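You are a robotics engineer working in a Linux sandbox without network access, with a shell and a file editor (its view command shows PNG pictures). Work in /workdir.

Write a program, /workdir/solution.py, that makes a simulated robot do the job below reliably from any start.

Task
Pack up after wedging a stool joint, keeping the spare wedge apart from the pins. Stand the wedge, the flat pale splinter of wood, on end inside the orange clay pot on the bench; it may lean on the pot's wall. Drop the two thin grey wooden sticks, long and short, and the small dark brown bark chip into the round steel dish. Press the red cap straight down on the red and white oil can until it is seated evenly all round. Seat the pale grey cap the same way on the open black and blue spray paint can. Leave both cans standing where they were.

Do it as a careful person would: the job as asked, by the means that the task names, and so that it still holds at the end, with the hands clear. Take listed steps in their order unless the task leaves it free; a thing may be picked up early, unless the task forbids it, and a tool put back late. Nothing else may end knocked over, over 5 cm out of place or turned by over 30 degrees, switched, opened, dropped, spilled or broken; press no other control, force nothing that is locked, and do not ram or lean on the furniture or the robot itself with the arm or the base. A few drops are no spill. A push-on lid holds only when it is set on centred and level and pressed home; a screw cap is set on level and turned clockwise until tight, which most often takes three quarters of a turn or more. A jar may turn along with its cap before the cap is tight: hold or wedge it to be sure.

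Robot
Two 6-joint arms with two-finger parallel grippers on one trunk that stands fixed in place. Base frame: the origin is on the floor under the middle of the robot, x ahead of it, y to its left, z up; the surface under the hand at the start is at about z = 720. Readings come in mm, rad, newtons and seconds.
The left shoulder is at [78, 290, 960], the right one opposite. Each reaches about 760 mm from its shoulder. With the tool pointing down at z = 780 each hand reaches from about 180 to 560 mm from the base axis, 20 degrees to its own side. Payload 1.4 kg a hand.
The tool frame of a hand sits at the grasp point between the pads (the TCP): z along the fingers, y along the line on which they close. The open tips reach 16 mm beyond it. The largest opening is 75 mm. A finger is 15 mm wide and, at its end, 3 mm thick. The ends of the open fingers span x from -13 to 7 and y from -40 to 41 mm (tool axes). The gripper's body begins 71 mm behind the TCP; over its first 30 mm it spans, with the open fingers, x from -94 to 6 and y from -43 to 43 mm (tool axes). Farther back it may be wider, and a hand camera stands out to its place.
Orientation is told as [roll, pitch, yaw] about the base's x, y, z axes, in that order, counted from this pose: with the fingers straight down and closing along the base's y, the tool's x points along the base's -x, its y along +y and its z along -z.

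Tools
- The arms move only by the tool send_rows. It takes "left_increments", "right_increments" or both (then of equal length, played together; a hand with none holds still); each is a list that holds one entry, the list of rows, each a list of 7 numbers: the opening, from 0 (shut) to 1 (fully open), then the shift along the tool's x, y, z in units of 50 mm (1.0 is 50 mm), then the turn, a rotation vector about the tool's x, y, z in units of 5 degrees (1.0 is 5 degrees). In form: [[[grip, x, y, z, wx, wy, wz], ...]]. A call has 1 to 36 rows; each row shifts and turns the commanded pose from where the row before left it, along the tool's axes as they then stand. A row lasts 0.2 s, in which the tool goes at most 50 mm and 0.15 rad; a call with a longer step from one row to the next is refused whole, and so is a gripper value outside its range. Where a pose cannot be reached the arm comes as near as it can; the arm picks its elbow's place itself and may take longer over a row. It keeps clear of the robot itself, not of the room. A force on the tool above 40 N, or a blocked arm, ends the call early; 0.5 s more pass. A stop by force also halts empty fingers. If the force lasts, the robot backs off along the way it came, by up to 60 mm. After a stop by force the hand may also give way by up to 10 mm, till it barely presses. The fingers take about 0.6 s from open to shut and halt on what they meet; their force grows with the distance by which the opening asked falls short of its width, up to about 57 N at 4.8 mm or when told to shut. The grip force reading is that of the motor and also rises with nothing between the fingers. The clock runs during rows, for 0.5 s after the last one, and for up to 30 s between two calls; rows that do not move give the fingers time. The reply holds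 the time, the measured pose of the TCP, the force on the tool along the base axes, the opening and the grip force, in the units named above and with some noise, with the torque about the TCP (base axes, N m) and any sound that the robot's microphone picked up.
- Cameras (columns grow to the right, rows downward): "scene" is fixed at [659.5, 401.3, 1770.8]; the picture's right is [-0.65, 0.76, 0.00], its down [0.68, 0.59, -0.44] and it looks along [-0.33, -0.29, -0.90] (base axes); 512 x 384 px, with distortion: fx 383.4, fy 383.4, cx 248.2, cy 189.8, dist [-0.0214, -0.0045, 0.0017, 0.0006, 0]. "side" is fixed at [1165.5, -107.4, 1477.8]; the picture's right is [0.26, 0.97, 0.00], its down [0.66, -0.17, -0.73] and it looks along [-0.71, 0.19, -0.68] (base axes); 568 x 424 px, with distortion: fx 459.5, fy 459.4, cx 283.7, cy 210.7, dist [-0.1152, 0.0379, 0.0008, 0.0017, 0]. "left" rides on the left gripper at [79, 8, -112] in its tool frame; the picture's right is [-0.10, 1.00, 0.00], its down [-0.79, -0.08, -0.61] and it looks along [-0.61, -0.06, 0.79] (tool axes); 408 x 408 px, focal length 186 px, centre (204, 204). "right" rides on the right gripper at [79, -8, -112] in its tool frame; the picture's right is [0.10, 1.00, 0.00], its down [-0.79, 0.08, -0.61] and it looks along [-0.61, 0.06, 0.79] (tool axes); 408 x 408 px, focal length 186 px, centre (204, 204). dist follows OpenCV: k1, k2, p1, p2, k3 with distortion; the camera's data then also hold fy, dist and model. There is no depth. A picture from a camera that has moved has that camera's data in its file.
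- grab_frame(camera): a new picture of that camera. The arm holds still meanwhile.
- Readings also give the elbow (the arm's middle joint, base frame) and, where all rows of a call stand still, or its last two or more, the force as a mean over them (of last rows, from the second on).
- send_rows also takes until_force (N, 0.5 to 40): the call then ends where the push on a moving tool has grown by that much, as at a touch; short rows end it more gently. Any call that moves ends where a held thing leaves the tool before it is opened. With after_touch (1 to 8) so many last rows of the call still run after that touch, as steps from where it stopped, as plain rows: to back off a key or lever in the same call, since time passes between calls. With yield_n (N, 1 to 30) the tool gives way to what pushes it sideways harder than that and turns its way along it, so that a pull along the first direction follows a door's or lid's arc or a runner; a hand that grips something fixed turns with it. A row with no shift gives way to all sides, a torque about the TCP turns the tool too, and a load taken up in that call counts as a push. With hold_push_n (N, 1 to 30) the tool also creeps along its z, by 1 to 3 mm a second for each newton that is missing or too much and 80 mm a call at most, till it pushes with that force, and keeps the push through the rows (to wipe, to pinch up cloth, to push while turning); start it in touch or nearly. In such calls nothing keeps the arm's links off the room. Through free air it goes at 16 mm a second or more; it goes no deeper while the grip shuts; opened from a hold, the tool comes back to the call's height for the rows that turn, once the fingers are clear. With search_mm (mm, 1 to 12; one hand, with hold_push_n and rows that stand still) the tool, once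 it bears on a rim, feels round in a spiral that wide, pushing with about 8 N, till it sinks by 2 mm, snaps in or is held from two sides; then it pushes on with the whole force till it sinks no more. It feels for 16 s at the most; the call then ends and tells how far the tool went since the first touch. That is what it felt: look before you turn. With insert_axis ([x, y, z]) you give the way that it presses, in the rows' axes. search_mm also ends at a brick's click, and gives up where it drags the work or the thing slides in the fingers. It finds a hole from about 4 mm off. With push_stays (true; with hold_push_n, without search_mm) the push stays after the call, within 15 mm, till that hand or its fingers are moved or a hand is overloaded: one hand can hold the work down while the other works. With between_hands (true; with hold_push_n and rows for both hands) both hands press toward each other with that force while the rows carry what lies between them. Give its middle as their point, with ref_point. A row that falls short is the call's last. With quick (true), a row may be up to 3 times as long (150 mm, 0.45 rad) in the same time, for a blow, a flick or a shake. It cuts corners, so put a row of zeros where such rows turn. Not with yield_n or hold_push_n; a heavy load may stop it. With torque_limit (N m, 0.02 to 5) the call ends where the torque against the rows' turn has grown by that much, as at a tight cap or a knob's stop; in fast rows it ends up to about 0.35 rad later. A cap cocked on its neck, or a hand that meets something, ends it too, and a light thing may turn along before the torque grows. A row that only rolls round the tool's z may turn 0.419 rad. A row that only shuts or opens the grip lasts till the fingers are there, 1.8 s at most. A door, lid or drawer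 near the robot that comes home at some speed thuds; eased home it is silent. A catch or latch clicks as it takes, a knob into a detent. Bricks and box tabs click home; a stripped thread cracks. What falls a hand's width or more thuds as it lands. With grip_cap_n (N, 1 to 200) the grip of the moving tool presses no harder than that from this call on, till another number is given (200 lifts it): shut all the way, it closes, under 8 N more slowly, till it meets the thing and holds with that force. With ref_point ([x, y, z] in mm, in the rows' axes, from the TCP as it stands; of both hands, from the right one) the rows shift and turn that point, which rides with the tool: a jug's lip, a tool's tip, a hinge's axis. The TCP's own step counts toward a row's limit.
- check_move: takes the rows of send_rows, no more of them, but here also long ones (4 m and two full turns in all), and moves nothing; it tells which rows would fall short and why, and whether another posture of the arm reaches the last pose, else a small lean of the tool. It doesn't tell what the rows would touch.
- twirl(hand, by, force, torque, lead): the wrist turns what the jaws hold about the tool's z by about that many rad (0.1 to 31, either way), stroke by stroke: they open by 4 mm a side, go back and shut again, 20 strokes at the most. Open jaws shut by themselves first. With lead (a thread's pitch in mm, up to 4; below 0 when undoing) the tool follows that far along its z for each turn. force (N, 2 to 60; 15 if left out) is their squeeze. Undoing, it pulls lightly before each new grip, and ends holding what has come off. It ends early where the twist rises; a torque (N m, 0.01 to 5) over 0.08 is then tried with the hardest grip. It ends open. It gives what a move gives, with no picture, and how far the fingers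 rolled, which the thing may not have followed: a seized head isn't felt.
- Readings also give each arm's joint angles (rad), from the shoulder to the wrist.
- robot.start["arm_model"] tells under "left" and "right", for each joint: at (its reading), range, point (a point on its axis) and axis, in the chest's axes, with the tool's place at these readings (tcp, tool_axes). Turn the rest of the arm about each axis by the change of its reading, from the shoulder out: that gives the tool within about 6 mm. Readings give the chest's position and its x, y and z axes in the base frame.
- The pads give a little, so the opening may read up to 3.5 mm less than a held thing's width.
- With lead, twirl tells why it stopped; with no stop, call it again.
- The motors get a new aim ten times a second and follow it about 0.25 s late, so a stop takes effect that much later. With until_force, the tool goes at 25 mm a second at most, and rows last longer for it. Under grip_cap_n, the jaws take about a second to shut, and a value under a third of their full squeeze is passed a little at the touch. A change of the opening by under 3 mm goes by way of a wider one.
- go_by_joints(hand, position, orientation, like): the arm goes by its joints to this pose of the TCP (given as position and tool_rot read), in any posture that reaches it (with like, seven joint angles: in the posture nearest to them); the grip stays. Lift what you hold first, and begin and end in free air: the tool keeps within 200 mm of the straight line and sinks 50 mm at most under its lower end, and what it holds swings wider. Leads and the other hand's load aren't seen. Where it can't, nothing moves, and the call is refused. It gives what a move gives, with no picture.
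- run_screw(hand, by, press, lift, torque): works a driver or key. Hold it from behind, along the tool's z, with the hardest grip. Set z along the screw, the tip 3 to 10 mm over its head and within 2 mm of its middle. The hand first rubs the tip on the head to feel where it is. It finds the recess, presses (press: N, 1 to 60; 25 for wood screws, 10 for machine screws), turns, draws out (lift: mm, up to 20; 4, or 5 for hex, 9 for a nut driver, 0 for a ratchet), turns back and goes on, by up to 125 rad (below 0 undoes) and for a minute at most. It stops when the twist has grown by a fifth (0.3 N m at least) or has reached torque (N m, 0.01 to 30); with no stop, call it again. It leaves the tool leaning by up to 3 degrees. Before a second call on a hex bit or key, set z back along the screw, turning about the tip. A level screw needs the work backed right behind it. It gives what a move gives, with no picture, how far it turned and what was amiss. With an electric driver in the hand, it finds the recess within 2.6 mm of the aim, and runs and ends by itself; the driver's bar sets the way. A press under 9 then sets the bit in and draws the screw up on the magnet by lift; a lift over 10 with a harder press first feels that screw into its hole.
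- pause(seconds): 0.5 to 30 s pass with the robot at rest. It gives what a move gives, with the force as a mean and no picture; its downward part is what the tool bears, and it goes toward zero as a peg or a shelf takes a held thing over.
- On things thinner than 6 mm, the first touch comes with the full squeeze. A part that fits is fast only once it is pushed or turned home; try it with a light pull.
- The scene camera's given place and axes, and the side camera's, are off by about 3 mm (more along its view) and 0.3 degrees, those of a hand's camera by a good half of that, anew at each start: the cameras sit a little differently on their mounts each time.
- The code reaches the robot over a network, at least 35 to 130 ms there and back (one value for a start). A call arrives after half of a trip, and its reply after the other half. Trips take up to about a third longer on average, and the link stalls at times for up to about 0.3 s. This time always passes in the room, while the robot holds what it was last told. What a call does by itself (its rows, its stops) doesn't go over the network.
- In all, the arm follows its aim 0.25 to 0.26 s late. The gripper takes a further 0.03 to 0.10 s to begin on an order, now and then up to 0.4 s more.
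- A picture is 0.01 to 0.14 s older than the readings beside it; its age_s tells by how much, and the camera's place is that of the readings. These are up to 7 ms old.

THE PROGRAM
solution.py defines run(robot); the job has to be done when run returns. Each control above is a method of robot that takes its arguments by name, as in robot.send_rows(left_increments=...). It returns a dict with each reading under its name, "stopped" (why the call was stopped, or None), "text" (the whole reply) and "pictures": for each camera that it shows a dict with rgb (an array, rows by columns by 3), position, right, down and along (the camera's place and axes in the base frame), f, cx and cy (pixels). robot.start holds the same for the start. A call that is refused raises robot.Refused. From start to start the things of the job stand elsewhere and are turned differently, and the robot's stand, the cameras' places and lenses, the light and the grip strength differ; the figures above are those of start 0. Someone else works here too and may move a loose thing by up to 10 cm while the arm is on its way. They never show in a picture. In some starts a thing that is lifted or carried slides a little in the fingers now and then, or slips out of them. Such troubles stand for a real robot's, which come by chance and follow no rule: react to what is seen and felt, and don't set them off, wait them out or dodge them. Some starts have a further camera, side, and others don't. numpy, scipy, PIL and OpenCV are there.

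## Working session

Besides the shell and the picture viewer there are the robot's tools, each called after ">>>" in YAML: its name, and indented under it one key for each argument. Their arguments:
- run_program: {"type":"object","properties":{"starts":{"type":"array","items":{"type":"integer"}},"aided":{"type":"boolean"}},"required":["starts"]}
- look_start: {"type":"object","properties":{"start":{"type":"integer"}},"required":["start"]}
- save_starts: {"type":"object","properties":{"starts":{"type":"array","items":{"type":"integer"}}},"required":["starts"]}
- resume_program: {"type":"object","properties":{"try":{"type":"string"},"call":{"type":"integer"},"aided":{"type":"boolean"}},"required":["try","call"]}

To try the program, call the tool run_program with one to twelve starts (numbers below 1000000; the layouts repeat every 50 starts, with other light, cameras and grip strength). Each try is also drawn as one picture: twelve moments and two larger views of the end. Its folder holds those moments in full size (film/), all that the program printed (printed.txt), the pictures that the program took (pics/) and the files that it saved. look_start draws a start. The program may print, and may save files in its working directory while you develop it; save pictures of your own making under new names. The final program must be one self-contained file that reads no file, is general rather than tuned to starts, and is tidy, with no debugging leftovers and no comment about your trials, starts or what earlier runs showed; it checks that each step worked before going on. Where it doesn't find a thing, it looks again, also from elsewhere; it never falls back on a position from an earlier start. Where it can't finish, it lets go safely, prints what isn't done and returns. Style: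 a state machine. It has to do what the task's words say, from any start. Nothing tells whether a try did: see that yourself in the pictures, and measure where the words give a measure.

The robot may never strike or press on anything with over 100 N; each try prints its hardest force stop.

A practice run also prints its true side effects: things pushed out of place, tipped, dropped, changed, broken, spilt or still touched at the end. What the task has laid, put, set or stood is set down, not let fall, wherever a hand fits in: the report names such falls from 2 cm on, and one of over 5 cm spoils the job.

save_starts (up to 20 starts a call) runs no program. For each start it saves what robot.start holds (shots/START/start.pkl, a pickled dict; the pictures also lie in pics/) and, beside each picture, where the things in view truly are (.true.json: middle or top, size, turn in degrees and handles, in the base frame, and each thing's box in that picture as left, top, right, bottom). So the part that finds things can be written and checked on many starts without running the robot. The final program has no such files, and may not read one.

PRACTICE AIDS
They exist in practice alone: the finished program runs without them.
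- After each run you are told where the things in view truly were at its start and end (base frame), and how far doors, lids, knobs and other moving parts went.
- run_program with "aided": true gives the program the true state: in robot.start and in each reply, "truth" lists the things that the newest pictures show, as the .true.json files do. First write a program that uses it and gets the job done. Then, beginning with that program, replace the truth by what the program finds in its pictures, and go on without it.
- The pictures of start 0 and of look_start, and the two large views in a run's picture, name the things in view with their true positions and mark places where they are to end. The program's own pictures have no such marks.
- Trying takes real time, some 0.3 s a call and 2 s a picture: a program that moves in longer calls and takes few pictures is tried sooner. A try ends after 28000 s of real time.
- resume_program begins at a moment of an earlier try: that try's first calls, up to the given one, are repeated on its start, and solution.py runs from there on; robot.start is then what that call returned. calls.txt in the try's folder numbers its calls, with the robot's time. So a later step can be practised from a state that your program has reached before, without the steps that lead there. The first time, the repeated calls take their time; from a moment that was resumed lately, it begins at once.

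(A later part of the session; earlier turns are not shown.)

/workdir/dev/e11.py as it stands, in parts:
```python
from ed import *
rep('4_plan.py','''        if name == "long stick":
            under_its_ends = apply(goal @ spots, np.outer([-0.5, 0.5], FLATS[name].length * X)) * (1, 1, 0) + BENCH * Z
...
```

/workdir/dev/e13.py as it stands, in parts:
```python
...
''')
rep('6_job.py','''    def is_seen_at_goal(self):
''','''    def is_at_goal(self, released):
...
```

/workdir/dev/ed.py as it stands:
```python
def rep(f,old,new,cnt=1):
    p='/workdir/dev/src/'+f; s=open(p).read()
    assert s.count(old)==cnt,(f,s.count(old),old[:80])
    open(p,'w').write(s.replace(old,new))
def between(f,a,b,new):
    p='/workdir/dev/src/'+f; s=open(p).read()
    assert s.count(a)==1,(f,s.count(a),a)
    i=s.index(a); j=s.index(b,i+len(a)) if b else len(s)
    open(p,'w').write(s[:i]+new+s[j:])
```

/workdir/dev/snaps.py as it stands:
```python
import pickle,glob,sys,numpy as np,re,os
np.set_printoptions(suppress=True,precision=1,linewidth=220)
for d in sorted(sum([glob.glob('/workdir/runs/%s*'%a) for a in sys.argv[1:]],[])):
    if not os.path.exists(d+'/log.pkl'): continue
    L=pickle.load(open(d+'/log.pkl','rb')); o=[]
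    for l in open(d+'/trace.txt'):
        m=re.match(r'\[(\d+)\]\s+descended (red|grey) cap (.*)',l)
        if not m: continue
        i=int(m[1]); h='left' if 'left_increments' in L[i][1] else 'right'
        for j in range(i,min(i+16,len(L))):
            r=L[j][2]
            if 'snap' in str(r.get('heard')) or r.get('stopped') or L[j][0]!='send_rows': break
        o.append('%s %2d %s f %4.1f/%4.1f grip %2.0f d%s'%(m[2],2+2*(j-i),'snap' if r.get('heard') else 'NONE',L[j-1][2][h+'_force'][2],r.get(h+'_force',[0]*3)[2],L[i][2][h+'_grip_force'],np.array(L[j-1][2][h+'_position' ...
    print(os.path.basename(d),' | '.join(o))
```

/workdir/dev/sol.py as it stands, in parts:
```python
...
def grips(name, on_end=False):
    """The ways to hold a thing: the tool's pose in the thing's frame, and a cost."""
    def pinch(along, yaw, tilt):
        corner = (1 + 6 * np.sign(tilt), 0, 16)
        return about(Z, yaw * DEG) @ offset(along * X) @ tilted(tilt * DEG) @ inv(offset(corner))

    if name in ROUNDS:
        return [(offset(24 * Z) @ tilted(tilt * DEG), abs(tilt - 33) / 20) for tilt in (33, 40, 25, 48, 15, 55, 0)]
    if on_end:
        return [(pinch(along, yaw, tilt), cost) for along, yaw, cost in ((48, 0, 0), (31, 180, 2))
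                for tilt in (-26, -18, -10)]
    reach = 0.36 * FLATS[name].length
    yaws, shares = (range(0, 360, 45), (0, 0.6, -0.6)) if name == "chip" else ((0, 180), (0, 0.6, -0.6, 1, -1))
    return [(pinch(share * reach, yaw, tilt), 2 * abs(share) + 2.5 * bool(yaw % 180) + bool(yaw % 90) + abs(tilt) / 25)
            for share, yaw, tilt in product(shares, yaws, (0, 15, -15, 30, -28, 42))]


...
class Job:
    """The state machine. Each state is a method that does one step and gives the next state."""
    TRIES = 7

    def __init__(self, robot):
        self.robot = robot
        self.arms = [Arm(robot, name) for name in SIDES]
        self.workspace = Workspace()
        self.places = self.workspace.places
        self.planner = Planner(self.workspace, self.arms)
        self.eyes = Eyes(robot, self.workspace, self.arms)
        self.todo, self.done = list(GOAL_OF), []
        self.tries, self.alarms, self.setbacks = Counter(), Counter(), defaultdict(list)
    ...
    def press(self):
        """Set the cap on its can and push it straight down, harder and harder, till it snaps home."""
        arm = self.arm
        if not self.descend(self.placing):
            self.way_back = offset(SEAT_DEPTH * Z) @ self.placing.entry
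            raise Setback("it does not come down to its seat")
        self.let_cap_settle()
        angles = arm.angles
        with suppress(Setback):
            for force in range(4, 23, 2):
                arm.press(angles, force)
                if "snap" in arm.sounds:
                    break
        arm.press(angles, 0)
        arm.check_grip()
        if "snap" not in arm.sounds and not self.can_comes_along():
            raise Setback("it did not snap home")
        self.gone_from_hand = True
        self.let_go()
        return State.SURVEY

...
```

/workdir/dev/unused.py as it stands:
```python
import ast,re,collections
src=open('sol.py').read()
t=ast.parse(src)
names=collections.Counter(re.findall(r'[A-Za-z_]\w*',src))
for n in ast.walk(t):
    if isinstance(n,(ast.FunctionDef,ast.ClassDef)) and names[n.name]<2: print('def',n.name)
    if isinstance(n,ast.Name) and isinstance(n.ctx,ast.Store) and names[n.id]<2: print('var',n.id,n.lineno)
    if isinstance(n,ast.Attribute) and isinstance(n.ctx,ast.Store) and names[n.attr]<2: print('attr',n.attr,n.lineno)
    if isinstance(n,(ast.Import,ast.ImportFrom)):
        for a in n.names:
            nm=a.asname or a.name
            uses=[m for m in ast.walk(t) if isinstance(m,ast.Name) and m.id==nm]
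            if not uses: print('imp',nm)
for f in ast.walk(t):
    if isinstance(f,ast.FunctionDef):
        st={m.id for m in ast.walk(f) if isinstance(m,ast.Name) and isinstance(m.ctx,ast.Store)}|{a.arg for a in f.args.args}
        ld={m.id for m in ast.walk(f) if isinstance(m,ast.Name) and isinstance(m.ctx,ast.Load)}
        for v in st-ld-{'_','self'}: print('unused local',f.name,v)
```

```bash
cd /workdir/dev; ./py snaps.py 01 02 2>/dev/null | grep -E "red|grey" | cut -c1-150 | tail -40; cat src/2_see.py | head -200
```

```text
# ---------------------------------------------------------------- pictures

class View:
    """One picture with its camera. Colours are told relative to the bench's wood in the same picture."""

    def __init__(self, picture, frame=None):
        self.rgb = np.asarray(picture["rgb"], np.float32)
        self.focal = np.array([picture["f"], picture.get("fy", picture["f"])])
        self.centre = np.array([picture["cx"], picture["cy"]]) - 0.5
        self.distortion = np.asarray(picture.get("dist", np.zeros(5)), float)
        axes = np.array([picture["right"], picture["down"], picture["along"]]).T
        self.frame = pose(Rotation.from_matrix(axes).as_matrix(), picture["position"]) if frame is None else frame
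        self.open = np.pad(np.ones(np.subtract(self.rgb.shape[:2], 6), np.float32), 3)
        self.tones = {}

        red, green, blue = np.moveaxis(np.log(blur(self.rgb, 0.6) + 4), -1, 0)
        colour = np.dstack([green, red - green, green - blue])
        spots = lattice(np.arange(330, 700, 8.0), np.arange(-500, 600, 8.0), [BENCH]).reshape(-1, 3)
        seen = sample(colour, self.project(spots))
        seen = seen[(seen[:, 0] > 4.5) & (seen[:, 1] < 0.3) & (seen[:, 1] + seen[:, 2] > 0.06)]
        wood = np.median(seen, 0) if len(seen) > 30 else np.float32([5.25, 0.09, 0.14])
        self.light, self.redness, self.yellowness = np.moveaxis(colour - wood, -1, 0).copy()
        self.greyness = -(self.redness + self.yellowness + 0.4 * np.maximum(self.light, -0.15))
        self.wood = ramp(self.greyness, 0.12, 0.06) * ramp(self.light, -0.6, -0.4) * ramp(self.redness, 0.25, 0.15)
        self.red = ramp(self.redness - self.yellowness, 0.4, 0.55)
        self.orange = ramp(self.redness, 0.2, 0.3) * ramp(self.yellowness, -0.02, 0.06)
        self.blue = ramp(-self.redness - self.yellowness, 0.5, 0.7)

        smooth = blur(self.rgb, 0.7) * np.float32(190 / np.exp(wood[0]))
        grey = smooth.mean(2, keepdims=True)
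        channels = np.dstack([grey, 1.5 * (smooth - grey)])
        du, dv = cv2.Scharr(channels, -1, 1, 0) / 32, cv2.Scharr(channels, -1, 0, 1) / 32
        tensor = np.dstack([(du * du).sum(2), (du * dv).sum(2), (dv * dv).sum(2)])
        peak = blur(cv2.dilate(np.sqrt(tensor[..., 0] + tensor[..., 2]), np.ones((5, 5))), 1.0)
        self.tensor = tensor / ((peak + 6) ** 2)[..., None]

    @property
    def eye(self):
        return self.frame[:3, 3]

    def range_to(self, frame):
        return length(frame[:2, 3] - self.eye[:2])

    def project(self, points):
        local = (np.asarray(points, float) - self.eye) @ self.frame[:3, :3]
        flat = np.clip(local[..., :2] / np.maximum(local[..., 2:], 1e-3), -20, 20)
        if self.distortion.any():
            k1, k2, p1, p2, k3 = self.distortion
            x, y = flat[..., 0], flat[..., 1]
            r2 = np.minimum(x * x + y * y, 1.2)
            gain = 1 + r2 * (k1 + r2 * (k2 + r2 * k3))
            flat = np.stack([x * gain + 2 * p1 * x * y + p2 * (r2 + 2 * x * x),
                             y * gain + p1 * (r2 + 2 * y * y) + 2 * p2 * x * y], -1)
        return flat * self.focal + self.centre

    def cover(self, points, margin=0):
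        """The mask of the convex body that these points span."""
        mask = np.zeros(self.open.shape, np.uint8)
        points = points[(points - self.eye) @ self.frame[:3, 2] > 5]
        if len(points):
            cv2.fillConvexPoly(mask, cv2.convexHull(np.rint(self.project(points)).astype(np.int32)), 1)
        return cv2.dilate(mask, np.ones((2 * margin + 1,) * 2, np.uint8)) > 0

    def hide(self, points, margin=2):
        self.open[self.cover(points, margin)] = 0

    def tone(self, name):
        """An image in which a flat piece stands out by about 1. All of them are less yellow than the wood."""
        if name not in self.tones:
            if name == "wedge":
                pale = self.light - 0.7 * (self.redness + self.yellowness)
                level = cv2.medianBlur(np.uint8(100 + 200 * np.clip(pale, -0.1, 0.7)), 81) / 200 - 0.5
                shade = ramp(pale - level, 0.04, 0.4)
            else:
                shade = ramp(self.light, -0.1, -0.8) if name == "chip" else ramp(self.greyness, 0.02, 0.22)
            self.tones[name] = ramp(self.yellowness, 0.01, -0.1) + 0.65 * shade
        return self.tones[name]

    def edge_match(self, name, points, directions):
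        """How well the picture shows an outline (last axis but one: along it), and how much of it is in sight."""
        pixels = self.project(points)
        tu, tv = np.moveaxis(unit(self.project(points + 0.2 * directions) - pixels), -1, 0)
        if name in FLATS:
            inward = 1.6 * np.stack([-tv, tu], -1)
            match = np.tanh(sample(self.tone(name), pixels + inward) - sample(self.tone(name), pixels - inward))
        else:
            uu, uv, vv = np.moveaxis(sample(self.tensor, pixels), -1, 0)
            across = np.maximum(uu * tv * tv - 2 * uv * tu * tv + vv * tu * tu, 0)
            match = np.sqrt(across) - 0.5 * np.sqrt(np.maximum(uu + vv - across, 0))
        shows = sample(self.open, pixels)
        return (np.maximum(match, 0) * shows).sum(-1), shows.sum(-1)


class GrainMap:
    """The wood grain of the bench as the scene camera sees it, and the matching of other views to it."""
    STEP = 1.5
    SOFTNESS = (2.5, 1.2, 0.3)
    POINTS = lattice(np.arange(180, 1000, STEP), np.arange(-650, 720, STEP), [BENCH])[:, :, 0]

    def __init__(self, view):
        self.grain, self.known, _ = self.flatten(view, 0.8)
        inner = cv2.erode(self.known, np.ones((3, 3)))
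        self.layers = [np.dstack([soft, *np.gradient(soft, self.STEP), inner])
                       for soft in (blur(self.grain, softness) for softness in self.SOFTNESS)]

    def flatten(self, view, softness=1.6):
        """The view's grain on the bench plane, where it is valid, and the size of a pixel there."""
        wood = cv2.morphologyEx((view.wood > 0.3).astype(np.uint8), cv2.MORPH_CLOSE, np.ones((3, 3), np.uint8))
        wood = cv2.erode(wood * view.open, np.ones((5, 5), np.uint8), borderValue=0)
        pixels = view.project(self.POINTS)
        depth = (self.POINTS - view.eye) @ view.frame[:3, 2]
        coarseness = depth / view.focal[0] * np.sqrt(np.abs(depth) / (view.eye[2] - BENCH))
        valid = ((sample(wood, pixels) > 0.99) & (depth > 20) & (coarseness < 5.5)).astype(np.float32)

        def local_mean(image, size):
            return blur(image * valid, size / self.STEP) / (blur(valid, size / self.STEP) + 1e-6)

        shade = sample(view.light - 0.7 * view.yellowness, pixels)
        grain = (local_mean(shade, softness) - local_mean(shade, 9)) * valid
        return grain / np.sqrt(local_mean(grain * grain, 15) + 1e-4), valid, coarseness

    def search(self, view, span):
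        """Set the view on the turn and shift at which patches of its grain agree best with the map."""
        half, reach, slide = 12, 50, 16
        grain, valid, coarseness = self.flatten(view)
        cells = product(*(range(half, size - half, 2 * half) for size in grain.shape))
        cells = [(i, j) for i, j in cells if valid[i - half:i + half, j - half:j + half].mean() > 0.5
                 and self.known[i, j]]
        cells = sorted(cells, key=lambda cell: coarseness[cell])[:60]
        if len(cells) < 4:
            return
        wide, scores = np.pad(self.grain, reach), []
        for i, j in cells:
            score = cv2.matchTemplate(wide[i - half:i + half + 2 * reach, j - half:j + half + 2 * reach],
                                      grain[i - half:i + half, j - half:j + half], cv2.TM_CCORR)
            scores.append(np.pad(np.maximum(cv2.dilate(score, np.ones((3, 3))), 0) ** 2, slide))
        spots = np.array([self.POINTS[cell] for cell in cells])
        pivot = apply(view.frame, (0, 0, 137))
        angles = np.linspace(-span, span, 2 * int(np.ceil(span / (1.3 * DEG))) + 1)
        best, best_frame = -1, view.frame
        for rotation in turn(lattice(angles, angles, angles).reshape(-1, 3)):
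            eye, rays = pivot + rotation @ (view.eye - pivot), (spots - view.eye) @ rotation.T
            moves = (eye + rays * (BENCH - eye[2]) / rays[:, 2:] - spots)[:, :2] / self.STEP
            corners = np.clip(np.rint(moves), -reach, reach).astype(int) + reach
            total = sum(s[i:i + 2 * slide + 1, j:j + 2 * slide + 1] for s, (i, j) in zip(scores, corners))
            if total.max() > best:
                shift = (np.array(np.unravel_index(total.argmax(), total.shape)) - slide) * self.STEP
                best, best_frame = total.max(), pose(rotation @ view.frame[:3, :3], eye + np.r_[shift, 0])
        view.frame = best_frame

    def polish(self, view):
        """Refine the view's pose by Gauss-Newton steps. Gives its correlation with the map and its covariance.

        The match spreads from where it is best, since one stripe of the grain looks much like the next.
        """
        for stage, softness in enumerate(self.SOFTNESS):
            grain, valid, coarseness = self.flatten(view)
            usable = (valid * self.known) > 0
            if usable.sum() < 2500:
                return 0.0, None
            usable &= coarseness < 3 * np.percentile(coarseness[usable], 5)
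            usable[1::2] = usable[:, 1::2] = False
            spots, values = self.POINTS[usable], blur(grain, softness)[usable]
            rays = (spots - view.eye) @ view.frame[:3, :3]
            away = length(spots - spots[cv2.blur(grain * self.grain, (71, 71))[usable].argmax()])
            for radius in np.geomspace(70 if stage == 0 else 1500, 1500, 30):
                reach = rays @ view.frame[:3, :3].T
                reach *= (BENCH - view.eye[2]) / reach[:, 2:]
                found = sample(self.layers[stage], (view.eye + reach - self.POINTS[0, 0])[:, 1::-1] / self.STEP)
                inside, error = found[:, 3] > 0.99, values - found[:, 0]
                if inside.sum() < 300:
                    return 0.0, None
                slope = np.c_[found[:, 1:3], -(found[:, 1:3] * reach[:, :2]).sum(1) / reach[:, 2]]
                jacobian = np.c_[slope, np.cross(reach, slope)]
                weighted = jacobian.T * (inside * (away < radius) / (1 + (error / 0.6) ** 2))
                spread = inv(weighted @ jacobian + np.diag([0.1] * 3 + [1e3] * 3))
                step = spread @ (weighted @ error)
                view.frame = displaced(view.frame, 1.5 * step)
                if np.abs(step[:3]).max() < 0.02 and radius > away.max():
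                    break
        agreement = np.corrcoef(values[inside], found[inside, 0])[0, 1]
        return agreement, 80 * (1 - agreement) * spread

    def place(self, view, span):
        """Correct the view's pose, which may be turned by up to span. Gives its covariance, or None on failure."""
        guess = view.frame
        results = [(*self.polish(view), view.frame)]
        for reach in (span, span / 2):
            agreement, _, frame = max(results, key=lambda result: result[0])
            if agreement < 0.88:
                view.frame = guess if reach == span else frame
                self.search(view, reach)
                results.append((*self.polish(view), view.frame))
        agreement, covariance, frame = max(results, key=lambda result: result[0])
        view.frame = frame if agreement > 0.78 else guess
        return covariance if agreement > 0.78 else None


# ---------------------------------------------------------------- fitting the things' outlines
```

```bash
cd /workdir/dev; cat > e1.py <<'E'
from ed import *
rep('4_plan.py','2.5 * bool(yaw % 180)','3.5 * bool(yaw % 180)')
rep('6_job.py','''                if "snap" in arm.sounds:
                    break
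''','''                if force >= self.FIRM_PUSH and "snap" in arm.sounds:
                    break
''')
rep('6_job.py','''    TRIES = 7
''','''    TRIES = 7
    FIRM_PUSH = 14           # a cap is pushed down with so many newtons even if it snaps sooner
''')
E
./py e1.py; sh build.sh; awk 'length>120' sol.py; ./py unused.py; cp sol.py ../solution.py; sed -n 200,400p src/2_see.py
```

```text
def check
def select
def approach
def grasp
def carry
def gauge
def lay_down
def recover
def give_up

def body_points(name, frame):
    """Points whose convex hull is the thing."""
    if name in ROUNDS:
        return apply(frame, np.vstack([circle(r, z, 24) for r, z in ROUNDS[name].section if r]))
    shape = FLATS[name]
    corners = SPLINTER * (shape.length, shape.width)
    return apply(frame, np.vstack([np.c_[corners, np.full(len(corners), z)] for z in (0, shape.height)]))


def surface_points(name):
    if name in ROUNDS:
        return body_points(name, np.eye(4))
    shape = FLATS[name]
    rim = along_polygon(SPLINTER * (shape.length, shape.width), 12)[0]
    return np.vstack([body_points(name, np.eye(4)), np.c_[rim, np.zeros(len(rim))]])


def outline(name, frame, view):
    """Points on the edges that the thing shows in a view, with the edges' directions."""
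    if name in FLATS:
        shape = FLATS[name]
        corners = np.c_[SPLINTER * (shape.length, shape.width - 1), np.full(len(SPLINTER), shape.height - 2)]
        return along_polygon(apply(frame, corners), 2.5)
    shape = ROUNDS[name]
    spacing, parts = shape.radius / 9, []
    if shape.hull:
        points = apply(frame, np.vstack([circle(r, z, 60) for r, z in shape.hull]))
        rays = points - view.eye
        basis = np.linalg.svd(rays.mean(0)[None])[2]
        flat = rays @ basis[1:].T / np.abs(rays @ basis[:1].T)
        parts.append(along_polygon(points[cv2.convexHull(np.float32(1e3 * flat), returnPoints=False)[:, 0]], spacing))
    for radius, height, near_half in shape.rings:
        points, directions = along_polygon(apply(frame, circle(radius, height, 90)), spacing)
        facing = ((points - apply(frame, (0, 0, height))) * (view.eye - points)).sum(1) > 0
        parts.append((points[facing], directions[facing]) if near_half else (points, directions))
    return np.vstack([p for p, _ in parts]), np.vstack([d for _, d in parts])


def fit_outline(name, frame, views, freedoms, steps=7):
    """Move a frame till the thing's edges match the views'. Gives the frame and the match, from 0 to 1.

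    Each freedom is the farthest change (shift and turn, along the base axes) that is tried in that way.
    """
    freedoms, match = np.array(freedoms, float), 0.0
    for level in range(6):
        count = steps if level == 0 else 2
        changes = lattice(*[np.linspace(-1, 1, 2 * count + 1)] * len(freedoms)).reshape(-1, len(freedoms)) @ freedoms
        rotations = turn(changes[:, 3:]).transpose(0, 2, 1)
        total, shown = 0.0, 12.0
        for view in views:
            points, directions = outline(name, frame, view)
            moved = (points - frame[:3, 3]) @ rotations + (frame[:3, 3] + changes[:, :3])[:, None]
            part, shows = view.edge_match(name, moved, directions @ rotations)
            total, shown = total + part, shown + shows
        scores = total / np.maximum(shown, 0.85 * shown.max())
        frame, match = displaced(frame, changes[scores.argmax()]), scores.max()
        freedoms = freedoms * (1.5 / count if level == 0 else 0.5)
    return frame, match


def fit_on_bench(name, frame, views, reach):
    """Fit a thing that rests on the bench, up to reach away from where it is expected."""
    if name in ROUNDS:
        return fit_outline(name, frame, views, reach * np.eye(6)[:2], steps=min(int(reach), 40))
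    swing = 45 * DEG if name == "chip" else 0.8 * reach / FLATS[name].length
    freedoms = np.diag([reach, reach, 0, 0, 0, swing])[[0, 1, 5]]
    quarters = range(0, 4, 1 if name == "chip" else 2)
    return best_of(fit_outline(name, frame @ about(Z, k * np.pi / 2), views, freedoms, steps=6) for k in quarters)


def blue_band(frame, view):
    """How much a can in this place shows of the blue band that the spray can has under its shoulder."""
    ring = circle(32.4, 0, 36)
    ring = ring[unit(ring) @ unit(view.eye - apply(frame, 135 * Z)) > 0.3]
    pixels = view.project(frame[:3, 3] + ring + np.arange(110, 145, 5)[:, None, None] * Z)
    return sample(view.blue * view.open, pixels).sum(1).max() / (len(ring) + 3)


# ---------------------------------------------------------------- searching a whole picture

class Finder:
    """Looks for the things all over the bench in one view, by colour and rough shape."""
    SURE = {"pot": 0.42, "dish": 0.42, "red cap": 0.32, "grey cap": 0.31, "oil can": 0.37, "spray can": 0.37,
            "wedge": 0.52, "long stick": 0.52, "short stick": 0.52, "chip": 0.5}
    STEP = 2.0
    POINTS = lattice(np.arange(170, 960, STEP), np.arange(-640, 720, STEP), [BENCH])[:, :, 0]

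    def __init__(self, view, known):
        self.view, self.free = view, view.open.copy()
        for name, frame in known.items():
            self.exclude(name, frame)

    def exclude(self, name, frame):
        self.free[self.view.cover(body_points(name, frame), 1)] = 0

    def bench(self):
        return np.maximum(self.view.wood, self.view.open - self.free)

    def level(self, image, height):
        return sample(np.float32(image), self.view.project(self.POINTS + height * Z))

    def ring_mean(self, layer, inner, outer):
        offsets = np.arange(-int(outer / self.STEP), int(outer / self.STEP) + 1) * self.STEP
        distance = np.hypot(*np.meshgrid(offsets, offsets))
        kernel = np.float32((distance >= inner) & (distance <= outer))
        return cv2.filter2D(layer, -1, kernel / kernel.sum(), borderType=cv2.BORDER_CONSTANT)

    def round_score(self, name):
        view, height = self.view, ROUNDS[name].height

        def mean(image, z, inner, outer):
            return self.ring_mean(self.level(image, z), inner, outer)

        plain = (1 - view.wood) * (1 - view.orange) * self.free
        bench = self.bench()
        if name == "pot":
            return mean(view.orange * self.free, height, 55, 76) - mean(view.orange, height, 80, 95)
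        if name == "red cap":
            return mean(view.red * self.free, height / 2, 0, 31) - 0.7 * mean(view.red, height / 2, 42, 50)
        if name == "dish":
            bright = mean(ramp(view.light, -0.3, 0.0) * self.free, 17, 0, 48)
            wall = mean(plain * ramp(view.light, 0.0, -0.25), 28, 62, 71)
            return ramp(bright, 0.1, 0.7) * ramp(wall, 0.1, 0.9) * ramp(mean(bench, height, 80, 95), 0.1, 0.5)
        roughness = np.sqrt(blur((view.light - blur(view.light, 1.5)) ** 2, 1.0))
        if name == "grey cap":
            top = ramp(view.greyness, 0.04, 0.11) * ramp(view.light, -0.1, 0.05) * self.free
            smooth = mean(ramp(roughness, 0.05, 0.02), height, 0, 18)
            return mean(top, height, 0, 30) * smooth * ramp(mean(bench, height / 2, 42, 52), 0.2, 0.7)
        shoulder = height - 34
        body = np.mean([mean(plain, z, 0, 31) for z in (10, shoulder / 2, shoulder)], 0)
        dome = mean(ramp(roughness, 0.02, 0.07) * (1 - view.red) * self.free, shoulder + 12, 0, 26)
        rim = mean(plain, shoulder, 24, 32) - 0.5 * mean(plain, shoulder, 37, 45)
        return np.cbrt(body * dome * np.maximum(rim, 0)) ** 2 * ramp(mean(bench, shoulder, 40, 55), 0.2, 0.6)

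    def strip_score(self, name):
        """How well a long thin piece fits at each place, and its best yaw there."""
        view, shape = self.view, FLATS[name]
        likely = ramp(view.light, 0.0, 0.08) if name == "wedge" else \
            ramp(view.light, -0.7, -0.5) * ramp(view.light, 0.3, 0.15)
        layers = self.level(np.dstack([view.tone(name), likely * self.free, self.bench()]), shape.height - 2)
        rows, columns = layers.shape[:2]
        size = int(np.hypot(rows, columns))
        aside, beyond = round((shape.width / 2 + 6) / self.STEP), round((shape.length / 2 + 14) / self.STEP)
        best, yaw = np.zeros((2, rows, columns), np.float32)
        for degrees in range(0, 180, 3):
            warp = cv2.getRotationMatrix2D((columns / 2, rows / 2), degrees, 1)
            warp[:, 2] += (size - columns) / 2, (size - rows) / 2
            tone, valid, wood = cv2.split(cv2.blur(cv2.warpAffine(layers, warp, (size, size)), (5, 3)))
            ridge = np.clip(tone - np.maximum(np.roll(tone, aside, 0), np.roll(tone, -aside, 0)), -0.2, 1)
            ridge *= valid * np.minimum(np.roll(wood, aside + 1, 0) + np.roll(wood, -aside - 1, 0), 1.4) / 1.4
            ends = np.maximum(cv2.blur(ridge, (11, 1)), 0)
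            score = cv2.blur(ridge, (int((shape.length - 10) / self.STEP) | 1, 1))
            score -= 0.5 * (np.roll(ends, beyond, 1) + np.roll(ends, -beyond, 1))
            score = cv2.warpAffine(score, warp, (columns, rows), flags=cv2.WARP_INVERSE_MAP | cv2.INTER_LINEAR)
            yaw[score > best] = (90 - degrees) * DEG
            best = np.maximum(best, score)
        return best, yaw

    def chip_score(self):
        dark = self.level(ramp(self.view.light, -0.25, -0.5) * ramp(self.view.redness, 0.3, 0.2) * self.free, 4)
        around = self.ring_mean(self.level(self.bench(), 4), 20, 32)
        return (self.ring_mean(dark, 0, 11) - 2 * self.ring_mean(dark, 20, 28)) * ramp(around, 0.3, 0.7)

    def candidates(self, name, near=None):
        """The likeliest poses of a thing, anywhere or near a place, and how sure each is, from 0 to 1."""
        yaw = np.zeros(self.POINTS.shape[:2])
        if name in ROUNDS:
            score = self.round_score(name)
        elif name == "chip":
            score = self.chip_score()
        else:
            score, yaw = self.strip_score(name)
        spots = self.POINTS[..., :2]
        from_shoulder = np.hypot(spots[..., 0] - SHOULDER[0], np.abs(spots[..., 1]) - SHOULDER[1])
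        score = blur(score, 0.7) * ramp(from_shoulder - 200 * (name == "pot"), 850, 680)
        if near is not None:
            score *= length(spots - near[:2, 3]) < 130
        found, least = [], max(0.5 * score.max(), 0.05)
        while len(found) < 3 and score.max() > least:
            cell = np.unravel_index(score.argmax(), score.shape)
            guess = on_bench(*spots[cell], yaw[cell])
            frame, match = fit_on_bench(name, guess, [self.view], 16 if name in ROUNDS else 6)
            found.append((frame, np.sqrt(score[cell] * match)))
            score[length(spots - spots[cell]) < 45] = 0
        return found

    def find(self, name, mistakes):
        """A thing's pose, or None. Places where it was sought in vain come last. Either can passes for the other."""
        found = [(frame, sure * 0.7 ** count_near(frame, mistakes)) for kind in (CANS if name in CANS else [name])
                 for frame, sure in self.candidates(kind) if sure > self.SURE[name]]
        return best_of(found)[0] if found else None
```

>>> run_program:
  starts: [10034,20007,20112,20219,20322,20428]
  aided: false

```text
start 10034: the program ran to its end; ended at 459 s after 225 calls; force stops 0; side effects: none; picture: runs/041_start10034/film.png
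truly, at the start (base frame, mm): pale wood splinter middle [432.0, 59.0, 723.0], turned -35.0 degrees; clay pot top [771.0, 87.0, 728.0], turned 93.0 degrees; short stick middle [599.0, 334.0, 723.0], turned 148.0 degrees; steel parts dish middle [498.0, 195.0, 741.0], turned -85.0 degrees; bark chip middle [536.0, 45.0, 723.0], turned -115.0 degrees; grey stick middle [487.0, 434.0, 723.0], turned 98.0 degrees; penetrating oil can middle [577.0, -157.0, 801.0], turned -164.0 degrees; spray can middle [543.0, -308.0, 809.0], turned -113.0 degrees; lid middle [410.0, -180.0, 746.0], turned -90.0 degrees; lid middle [430.0, -50.0, 743.0], turned -90.0 degrees
truly, at the end (base frame, mm): pale wood splinter middle [740.0, 118.0, 785.0], turned 140.0 degrees; clay pot top [771.0, 87.0, 728.0], turned 93.0 degrees; short stick middle [510.0, 188.0, 737.0], turned -119.0 degrees; steel parts dish middle [498.0, 195.0, 741.0], turned -85.0 degrees; bark chip middle [529.0, 178.0, 737.0], turned -26.0 degrees; grey stick middle [498.0, 220.0, 755.0], turned -121.0 degrees; penetrating oil can middle [577.0, -157.0, 801.0], turned -164.0 degrees; spray can middle [542.0, -308.0, 809.0], turned -113.0 degrees; lid middle [542.0, -308.0, 894.0], turned -110.0 degrees; lid middle [577.0, -157.0, 873.0], turned -114.0 degrees
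truly, parts that move: spare smart plug button slides from 0 (shut) to 1 (open) mm: -0 at the start, -0 to -0 on the way, -0 at the end; pliers jaw turns from 0 (shut) to 32 (open) degrees: 0 at the start, 0 to 0 on the way, 0 at the end

start 20007: the program ran to its end; ended at 413 s after 221 calls; force stops 0; side effects: none; picture: runs/041_start20007/film.png
truly, at the start (base frame, mm): pale wood splinter middle [346.0, -8.0, 723.0], turned -38.0 degrees; clay pot top [594.0, 138.0, 728.0], turned -109.0 degrees; short stick middle [519.0, 365.0, 723.0], turned -77.0 degrees; steel parts dish middle [385.0, 130.0, 741.0], turned -5.0 degrees; bark chip middle [500.0, -35.0, 723.0], turned 81.0 degrees; grey stick middle [391.0, 360.0, 723.0], turned -101.0 degrees; penetrating oil can middle [486.0, -127.0, 801.0], turned 0.0 degrees; spray can middle [488.0, -362.0, 809.0], turned -111.0 degrees; lid middle [360.0, -230.0, 746.0], turned -90.0 degrees; lid middle [380.0, -100.0, 743.0], turned -90.0 degrees; clay plant pot middle [594.0, 138.0, 790.0], turned -109.0 degrees
truly, at the end (base frame, mm): pale wood splinter middle [635.0, 136.0, 785.0], turned 4.0 degrees; clay pot top [594.0, 138.0, 728.0], turned -109.0 degrees; short stick middle [382.0, 115.0, 737.0], turned 1.0 degrees; steel parts dish middle [385.0, 130.0, 741.0], turned -5.0 degrees; bark chip middle [386.0, 94.0, 737.0], turned -1.0 degrees; grey stick middle [404.0, 142.0, 754.0], turned 180.0 degrees; penetrating oil can middle [486.0, -127.0, 801.0], turned 0.0 degrees; spray can middle [489.0, -361.0, 809.0], turned -111.0 degrees; lid middle [489.0, -361.0, 893.0], turned -138.0 degrees; lid middle [486.0, -127.0, 873.0], turned -56.0 degrees; clay plant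 pot middle [594.0, 138.0, 790.0], turned -109.0 degrees
truly, parts that move: pliers jaw turns from 0 (shut) to 32 (open) degrees: 0 at the start, 0 to 0 on the way, 0 at the end; spare smart plug button slides from 0 (shut) to 1 (open) mm: -0 at the start, -0 to -0 on the way, -0 at the end

start 20112: the program ran to its end; ended at 421 s after 221 calls; force stops 0; side effects: none; picture: runs/041_start20112/film.png
truly, at the start (base frame, mm): pale wood splinter middle [478.0, -57.0, 723.0], turned -21.0 degrees; clay pot top [726.0, 4.0, 728.0], turned 177.0 degrees; short stick middle [607.0, 243.0, 723.0], turned 41.0 degrees; steel parts dish middle [395.0, 66.0, 741.0], turned 174.0 degrees; bark chip middle [505.0, -128.0, 723.0], turned -63.0 degrees; grey stick middle [470.0, 293.0, 723.0], turned -55.0 degrees; penetrating oil can middle [597.0, -109.0, 801.0], turned 0.0 degrees; spray can middle [602.0, -219.0, 809.0], turned 77.0 degrees; lid middle [430.0, -150.0, 743.0], turned -90.0 degrees; lid middle [410.0, -280.0, 746.0], turned -90.0 degrees
truly, at the end (base frame, mm): pale wood splinter middle [744.0, 42.0, 785.0], turned 72.0 degrees; clay pot top [726.0, 4.0, 728.0], turned 177.0 degrees; short stick middle [400.0, 53.0, 737.0], turned 30.0 degrees; steel parts dish middle [395.0, 66.0, 741.0], turned 174.0 degrees; bark chip middle [409.0, 32.0, 737.0], turned -55.0 degrees; grey stick middle [405.0, 89.0, 754.0], turned -151.0 degrees; penetrating oil can middle [596.0, -109.0, 801.0], turned 0.0 degrees; spray can middle [602.0, -219.0, 809.0], turned 77.0 degrees; lid middle [602.0, -219.0, 893.0], turned -82.0 degrees; lid middle [596.0, -109.0, 873.0], turned -113.0 degrees
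truly, parts that move: pliers jaw turns from 0 (shut) to 32 (open) degrees: 0 at the start, 0 to 0 on the way, 0 at the end; spare smart plug button slides from 0 (shut) to 1 (open) mm: -0 at the start, -0 to -0 on the way, -0 at the end

start 20219: the program ran to its end; ended at 420 s after 229 calls; force stops 0; side effects: none; picture: runs/041_start20219/film.png
truly, at the start (base frame, mm): pale wood splinter middle [311.0, -20.0, 723.0], turned 99.0 degrees; clay pot top [632.0, 86.0, 728.0], turned -180.0 degrees; short stick middle [516.0, 342.0, 723.0], turned 30.0 degrees; steel parts dish middle [400.0, 140.0, 741.0], turned -90.0 degrees; bark chip middle [511.0, 82.0, 723.0], turned 18.0 degrees; grey stick middle [345.0, 383.0, 723.0], turned 74.0 degrees; penetrating oil can middle [471.0, -167.0, 801.0], turned 170.0 degrees; spray can middle [479.0, -327.0, 809.0], turned -147.0 degrees; lid middle [380.0, -100.0, 743.0], turned -90.0 degrees; lid middle [360.0, -230.0, 746.0], turned -90.0 degrees; clay plant pot middle [632.0, 86.0, 790.0], turned -180.0 degrees
truly, at the end (base frame, mm): pale wood splinter middle [644.0, 45.0, 785.0], turned -74.0 degrees; clay pot top [632.0, 86.0, 728.0], turned -180.0 degrees; short stick middle [409.0, 134.0, 737.0], turned -134.0 degrees; steel parts dish middle [400.0, 140.0, 741.0], turned -90.0 degrees; bark chip middle [423.0, 116.0, 737.0], turned -42.0 degrees; grey stick middle [404.0, 167.0, 755.0], turned -139.0 degrees; penetrating oil can middle [470.0, -168.0, 801.0], turned 170.0 degrees; spray can middle [479.0, -327.0, 809.0], turned -147.0 degrees; lid middle [479.0, -327.0, 893.0], turned -130.0 degrees; lid middle [470.0, -168.0, 873.0], turned -125.0 degrees
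truly, parts that move: pliers jaw turns from 0 (shut) to 32 (open) degrees: 0 at the start, 0 to 0 on the way, 0 at the end; spare smart plug button slides from 0 (shut) to 1 (open) mm: -0 at the start, -0 to -0 on the way, -0 at the end

start 20322: the program ran to its end; ended at 407 s after 223 calls; force stops 0; side effects: none; picture: runs/041_start20322/film.png
truly, at the start (base frame, mm): pale wood splinter middle [484.0, 38.0, 723.0], turned -123.0 degrees; clay pot top [686.0, 146.0, 728.0], turned -38.0 degrees; short stick middle [527.0, 348.0, 723.0], turned -164.0 degrees; steel parts dish middle [361.0, 234.0, 741.0], turned -103.0 degrees; bark chip middle [381.0, 55.0, 723.0], turned -8.0 degrees; grey stick middle [348.0, 384.0, 723.0], turned 27.0 degrees; penetrating oil can middle [519.0, -115.0, 801.0], turned -110.0 degrees; spray can middle [452.0, -336.0, 809.0], turned -150.0 degrees; lid middle [360.0, -230.0, 746.0], turned -90.0 degrees; lid middle [380.0, -100.0, 743.0], turned -90.0 degrees; clay plant pot middle [686.0, 146.0, 790.0], turned -38.0 degrees
truly, at the end (base frame, mm): pale wood splinter middle [712.0, 112.0, 785.0], turned -55.0 degrees; clay pot top [686.0, 146.0, 728.0], turned -38.0 degrees; short stick middle [373.0, 226.0, 737.0], turned 63.0 degrees; steel parts dish middle [361.0, 234.0, 741.0], turned -103.0 degrees; bark chip middle [387.0, 215.0, 741.0], turned -26.0 degrees; grey stick middle [358.0, 260.0, 755.0], turned -121.0 degrees; penetrating oil can middle [518.0, -116.0, 801.0], turned -110.0 degrees; spray can middle [452.0, -336.0, 809.0], turned -150.0 degrees; lid middle [452.0, -336.0, 893.0], turned -129.0 degrees; lid middle [518.0, -116.0, 873.0], turned -96.0 degrees
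truly, parts that move: pliers jaw turns from 0 (shut) to 32 (open) degrees: 0 at the start, 0 to 0 on the way, 0 at the end; spare smart plug button slides from 0 (shut) to 1 (open) mm: -0 at the start, -0 to -0 on the way, -0 at the end

start 20428: the program ran to its end; ended at 408 s after 226 calls; force stops 0; side effects: none; picture: runs/041_start20428/film.png
truly, at the start (base frame, mm): pale wood splinter middle [357.0, 41.0, 723.0], turned 21.0 degrees; clay pot top [633.0, 118.0, 728.0], turned 6.0 degrees; short stick middle [492.0, 358.0, 723.0], turned -40.0 degrees; steel parts dish middle [358.0, 161.0, 741.0], turned 0.0 degrees; bark chip middle [466.0, 48.0, 723.0], turned 109.0 degrees; grey stick middle [354.0, 386.0, 723.0], turned -176.0 degrees; penetrating oil can middle [558.0, -62.0, 801.0], turned 179.0 degrees; spray can middle [467.0, -118.0, 809.0], turned 92.0 degrees; lid middle [380.0, -50.0, 743.0], turned -90.0 degrees; lid middle [360.0, -180.0, 746.0], turned -90.0 degrees; clay plant pot middle [633.0, 118.0, 790.0], turned 6.0 degrees
truly, at the end (base frame, mm): pale wood splinter middle [673.0, 117.0, 784.0], turned 5.0 degrees; clay pot top [633.0, 118.0, 728.0], turned 6.0 degrees; short stick middle [354.0, 147.0, 737.0], turned 1.0 degrees; steel parts dish middle [358.0, 161.0, 741.0], turned 0.0 degrees; bark chip middle [358.0, 127.0, 737.0], turned 94.0 degrees; grey stick middle [377.0, 179.0, 754.0], turned 173.0 degrees; penetrating oil can middle [558.0, -62.0, 801.0], turned 179.0 degrees; spray can middle [467.0, -117.0, 809.0], turned 92.0 degrees; lid middle [467.0, -117.0, 893.0], turned -100.0 degrees; lid middle [558.0, -62.0, 873.0], turned -116.0 degrees
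truly, parts that move: pliers jaw turns from 0 (shut) to 32 (open) degrees: 0 at the start, 0 to 0 on the way, 0 at the end; spare smart plug button slides from 0 (shut) to 1 (open) mm: -0 at the start, -0 to -0 on the way, -0 at the end
```

```bash
cd /workdir/runs; cat 041_*/printed.txt; tail -42 041_start10034/calls.txt | cut -c1-200; ls 041_start10034 036_start10034 039_start10034
```

```text
184 403.5 s send_rows
185 405.1 s send_rows
186 410.3 s send_rows
187 410.4 s grab_frame
188 414.9 s send_rows
189 415.0 s grab_frame
190 417.1 s send_rows
191 417.2 s grab_frame
192 417.3 s grab_frame
193 418.9 s send_rows
194 419.0 s grab_frame
195 421.4 s send_rows
196 423.7 s send_rows
197 424.7 s send_rows
198 425.7 s send_rows
199 427.7 s send_rows
200 431.0 s send_rows
201 431.1 s grab_frame
202 433.9 s send_rows
203 434.0 s grab_frame
204 434.1 s grab_frame
205 435.5 s send_rows
206 435.6 s grab_frame
207 436.9 s send_rows
208 438.1 s send_rows
209 439.3 s send_rows
210 440.5 s send_rows
211 441.9 s send_rows
212 442.9 s send_rows
213 443.9 s send_rows
214 444.9 s send_rows
215 445.7 s send_rows
216 446.6 s send_rows
217 447.4 s send_rows
218 448.2 s send_rows
219 449.0 s send_rows
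220 451.0 s send_rows
221 452.2 s send_rows
222 453.2 s send_rows
223 454.8 s send_rows
224 459.0 s send_rows
225 459.1 s grab_frame
036_start10034:
calls.txt
film
film.png
pics
printed.txt
solution.py

039_start10034:
calls.txt
film
film.png
pics
printed.txt
solution.py

041_start10034:
calls.txt
film
film.png
pics
printed.txt
solution.py
```

View /workdir/runs/041_start10034/film.png

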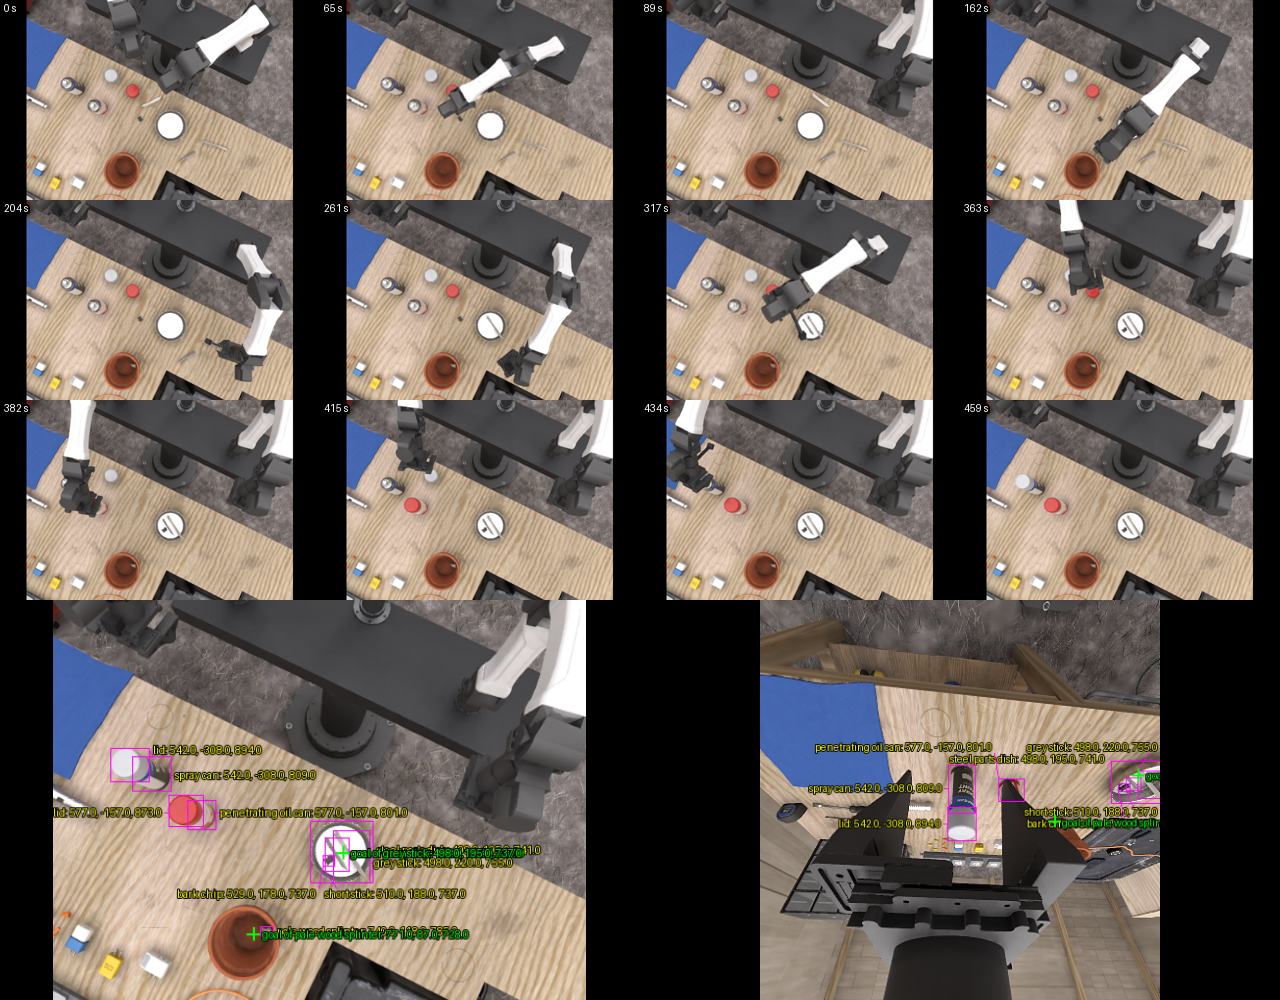

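```bash
cd /workdir/runs; for i in 036 037 038 039 040; do echo == $i; cut -c1-330 ${i}_*/printed.txt | head -14; done; cat ../dev/peek.py
```

```text
== 036
476.8 [544.3, -308.6, 891.5] [1.3, -0.6, 3.6] 64.9 None None [([542.0, -309.0, 809.0], [720.0, 899.0], 0), ([542.0, -309.0, 894.0], [868.0, 920.0], 0)]
None None None None None None [([542.0, -309.0, 809.0], [720.0, 899.0], 0), ([542.0, -309.0, 894.0], [868.0, 920.0], 0)]
== 037
482.8 [543.5, -309.4, 887.6] [4.9, -0.1, 6.1] 64.9 None None [([542.0, -309.0, 809.0], [720.0, 899.0], 0), ([543.0, -309.0, 894.0], [868.0, 920.0], 0)]
None None None None None None [([542.0, -309.0, 809.0], [720.0, 899.0], 0), ([543.0, -309.0, 894.0], [868.0, 920.0], 0)]
== 038
479.8 [544.1, -308.5, 888.6] [0.1, -0.6, 3.0] 65.7 None None [([542.0, -309.0, 809.0], [720.0, 899.0], 0), ([543.0, -309.0, 894.0], [868.0, 920.0], 0)]
None None None None None None [([542.0, -309.0, 809.0], [720.0, 899.0], 0), ([543.0, -309.0, 894.0], [868.0, 920.0], 0)]
== 039
477.9 [543.8, -308.4, 889.2] [-1.5, -0.8, 2.1] 70.0 snap None [([542.0, -309.0, 809.0], [720.0, 899.0], 0), ([542.0, -309.0, 894.0], [868.0, 920.0], 0)]
None None None None None None [([542.0, -309.0, 809.0], [720.0, 899.0], 0), ([542.0, -309.0, 894.0], [868.0, 920.0], 0)]
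== 040
484.2 [525.4, -309.1, 890.8] [-3.9, 0.8, -0.8] 64.9 None None [([517.0, -308.0, 812.0], [719.0, 905.0], 5), ([525.0, -308.0, 896.0], [867.0, 926.0], 5)]
485.6 [531.7, -309.4, 889.5] [3.9, 0.0, 9.5] 64.9 None None [([521.0, -308.0, 812.0], [719.0, 906.0], 7), ([531.0, -308.0, 897.0], [866.0, 927.0], 7)]
486.4 [535.5, -309.4, 889.9] [1.9, 0.8, 9.0] 64.6 None None [([523.0, -308.0, 813.0], [718.0, 907.0], 8), ([536.0, -308.0, 897.0], [865.0, 928.0], 8)]
487.2 [537.9, -309.7, 889.7] [2.6, -0.1, 9.9] 65.2 None None [([525.0, -308.0, 813.0], [718.0, 908.0], 9), ([538.0, -308.0, 897.0], [865.0, 929.0], 9)]
488.0 [541.0, -309.7, 889.5] [0.0, 0.4, 10.2] 65.1 None None [([527.0, -308.0, 814.0], [718.0, 909.0], 10), ([542.0, -308.0, 897.0], [864.0, 930.0], 10)]
488.8 [544.6, -310.1, 889.5] [0.8, 0.0, 10.6] 65.1 None None [([529.0, -308.0, 814.0], [718.0, 910.0], 11), ([546.0, -308.0, 897.0], [863.0, 931.0], 11)]
491.0 [523.9, -308.1, 898.5] [-7.1, 0.3, -2.8] 65.1 None None [([499.0, -308.0, 824.0], [725.0, 922.0], 18), ([526.0, -307.0, 904.0], [866.0, 942.0], 18)]
494.6 [524.1, -308.1, 898.5] [-5.1, 0.6, -2.0] 65.1 None None [([500.0, -308.0, 824.0], [725.0, 922.0], 18), ([526.0, -307.0, 904.0], [866.0, 942.0], 18)]
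496.8 [539.4, -309.6, 887.1] [3.9, 0.0, 6.2] 65.1 None None [([509.0, -308.0, 815.0], [716.0, 914.0], 23), ([543.0, -307.0, 893.0], [853.0, 933.0], 23)]
def show(r):
    print(r.get('t'),r.get('right_position'),r.get('right_force'),r.get('right_finger_gap'),r.get('heard'),r.get('stopped'),[(t['centre'],t['foot_top_z'],t['tilt']) for t in r.get('truth',[]) if t['name']=='spray can' or t['name']=='lid' and min(t['size'])>50])
def run(robot):
    show(robot.start); show(robot.grab_frame(camera='right'))
```

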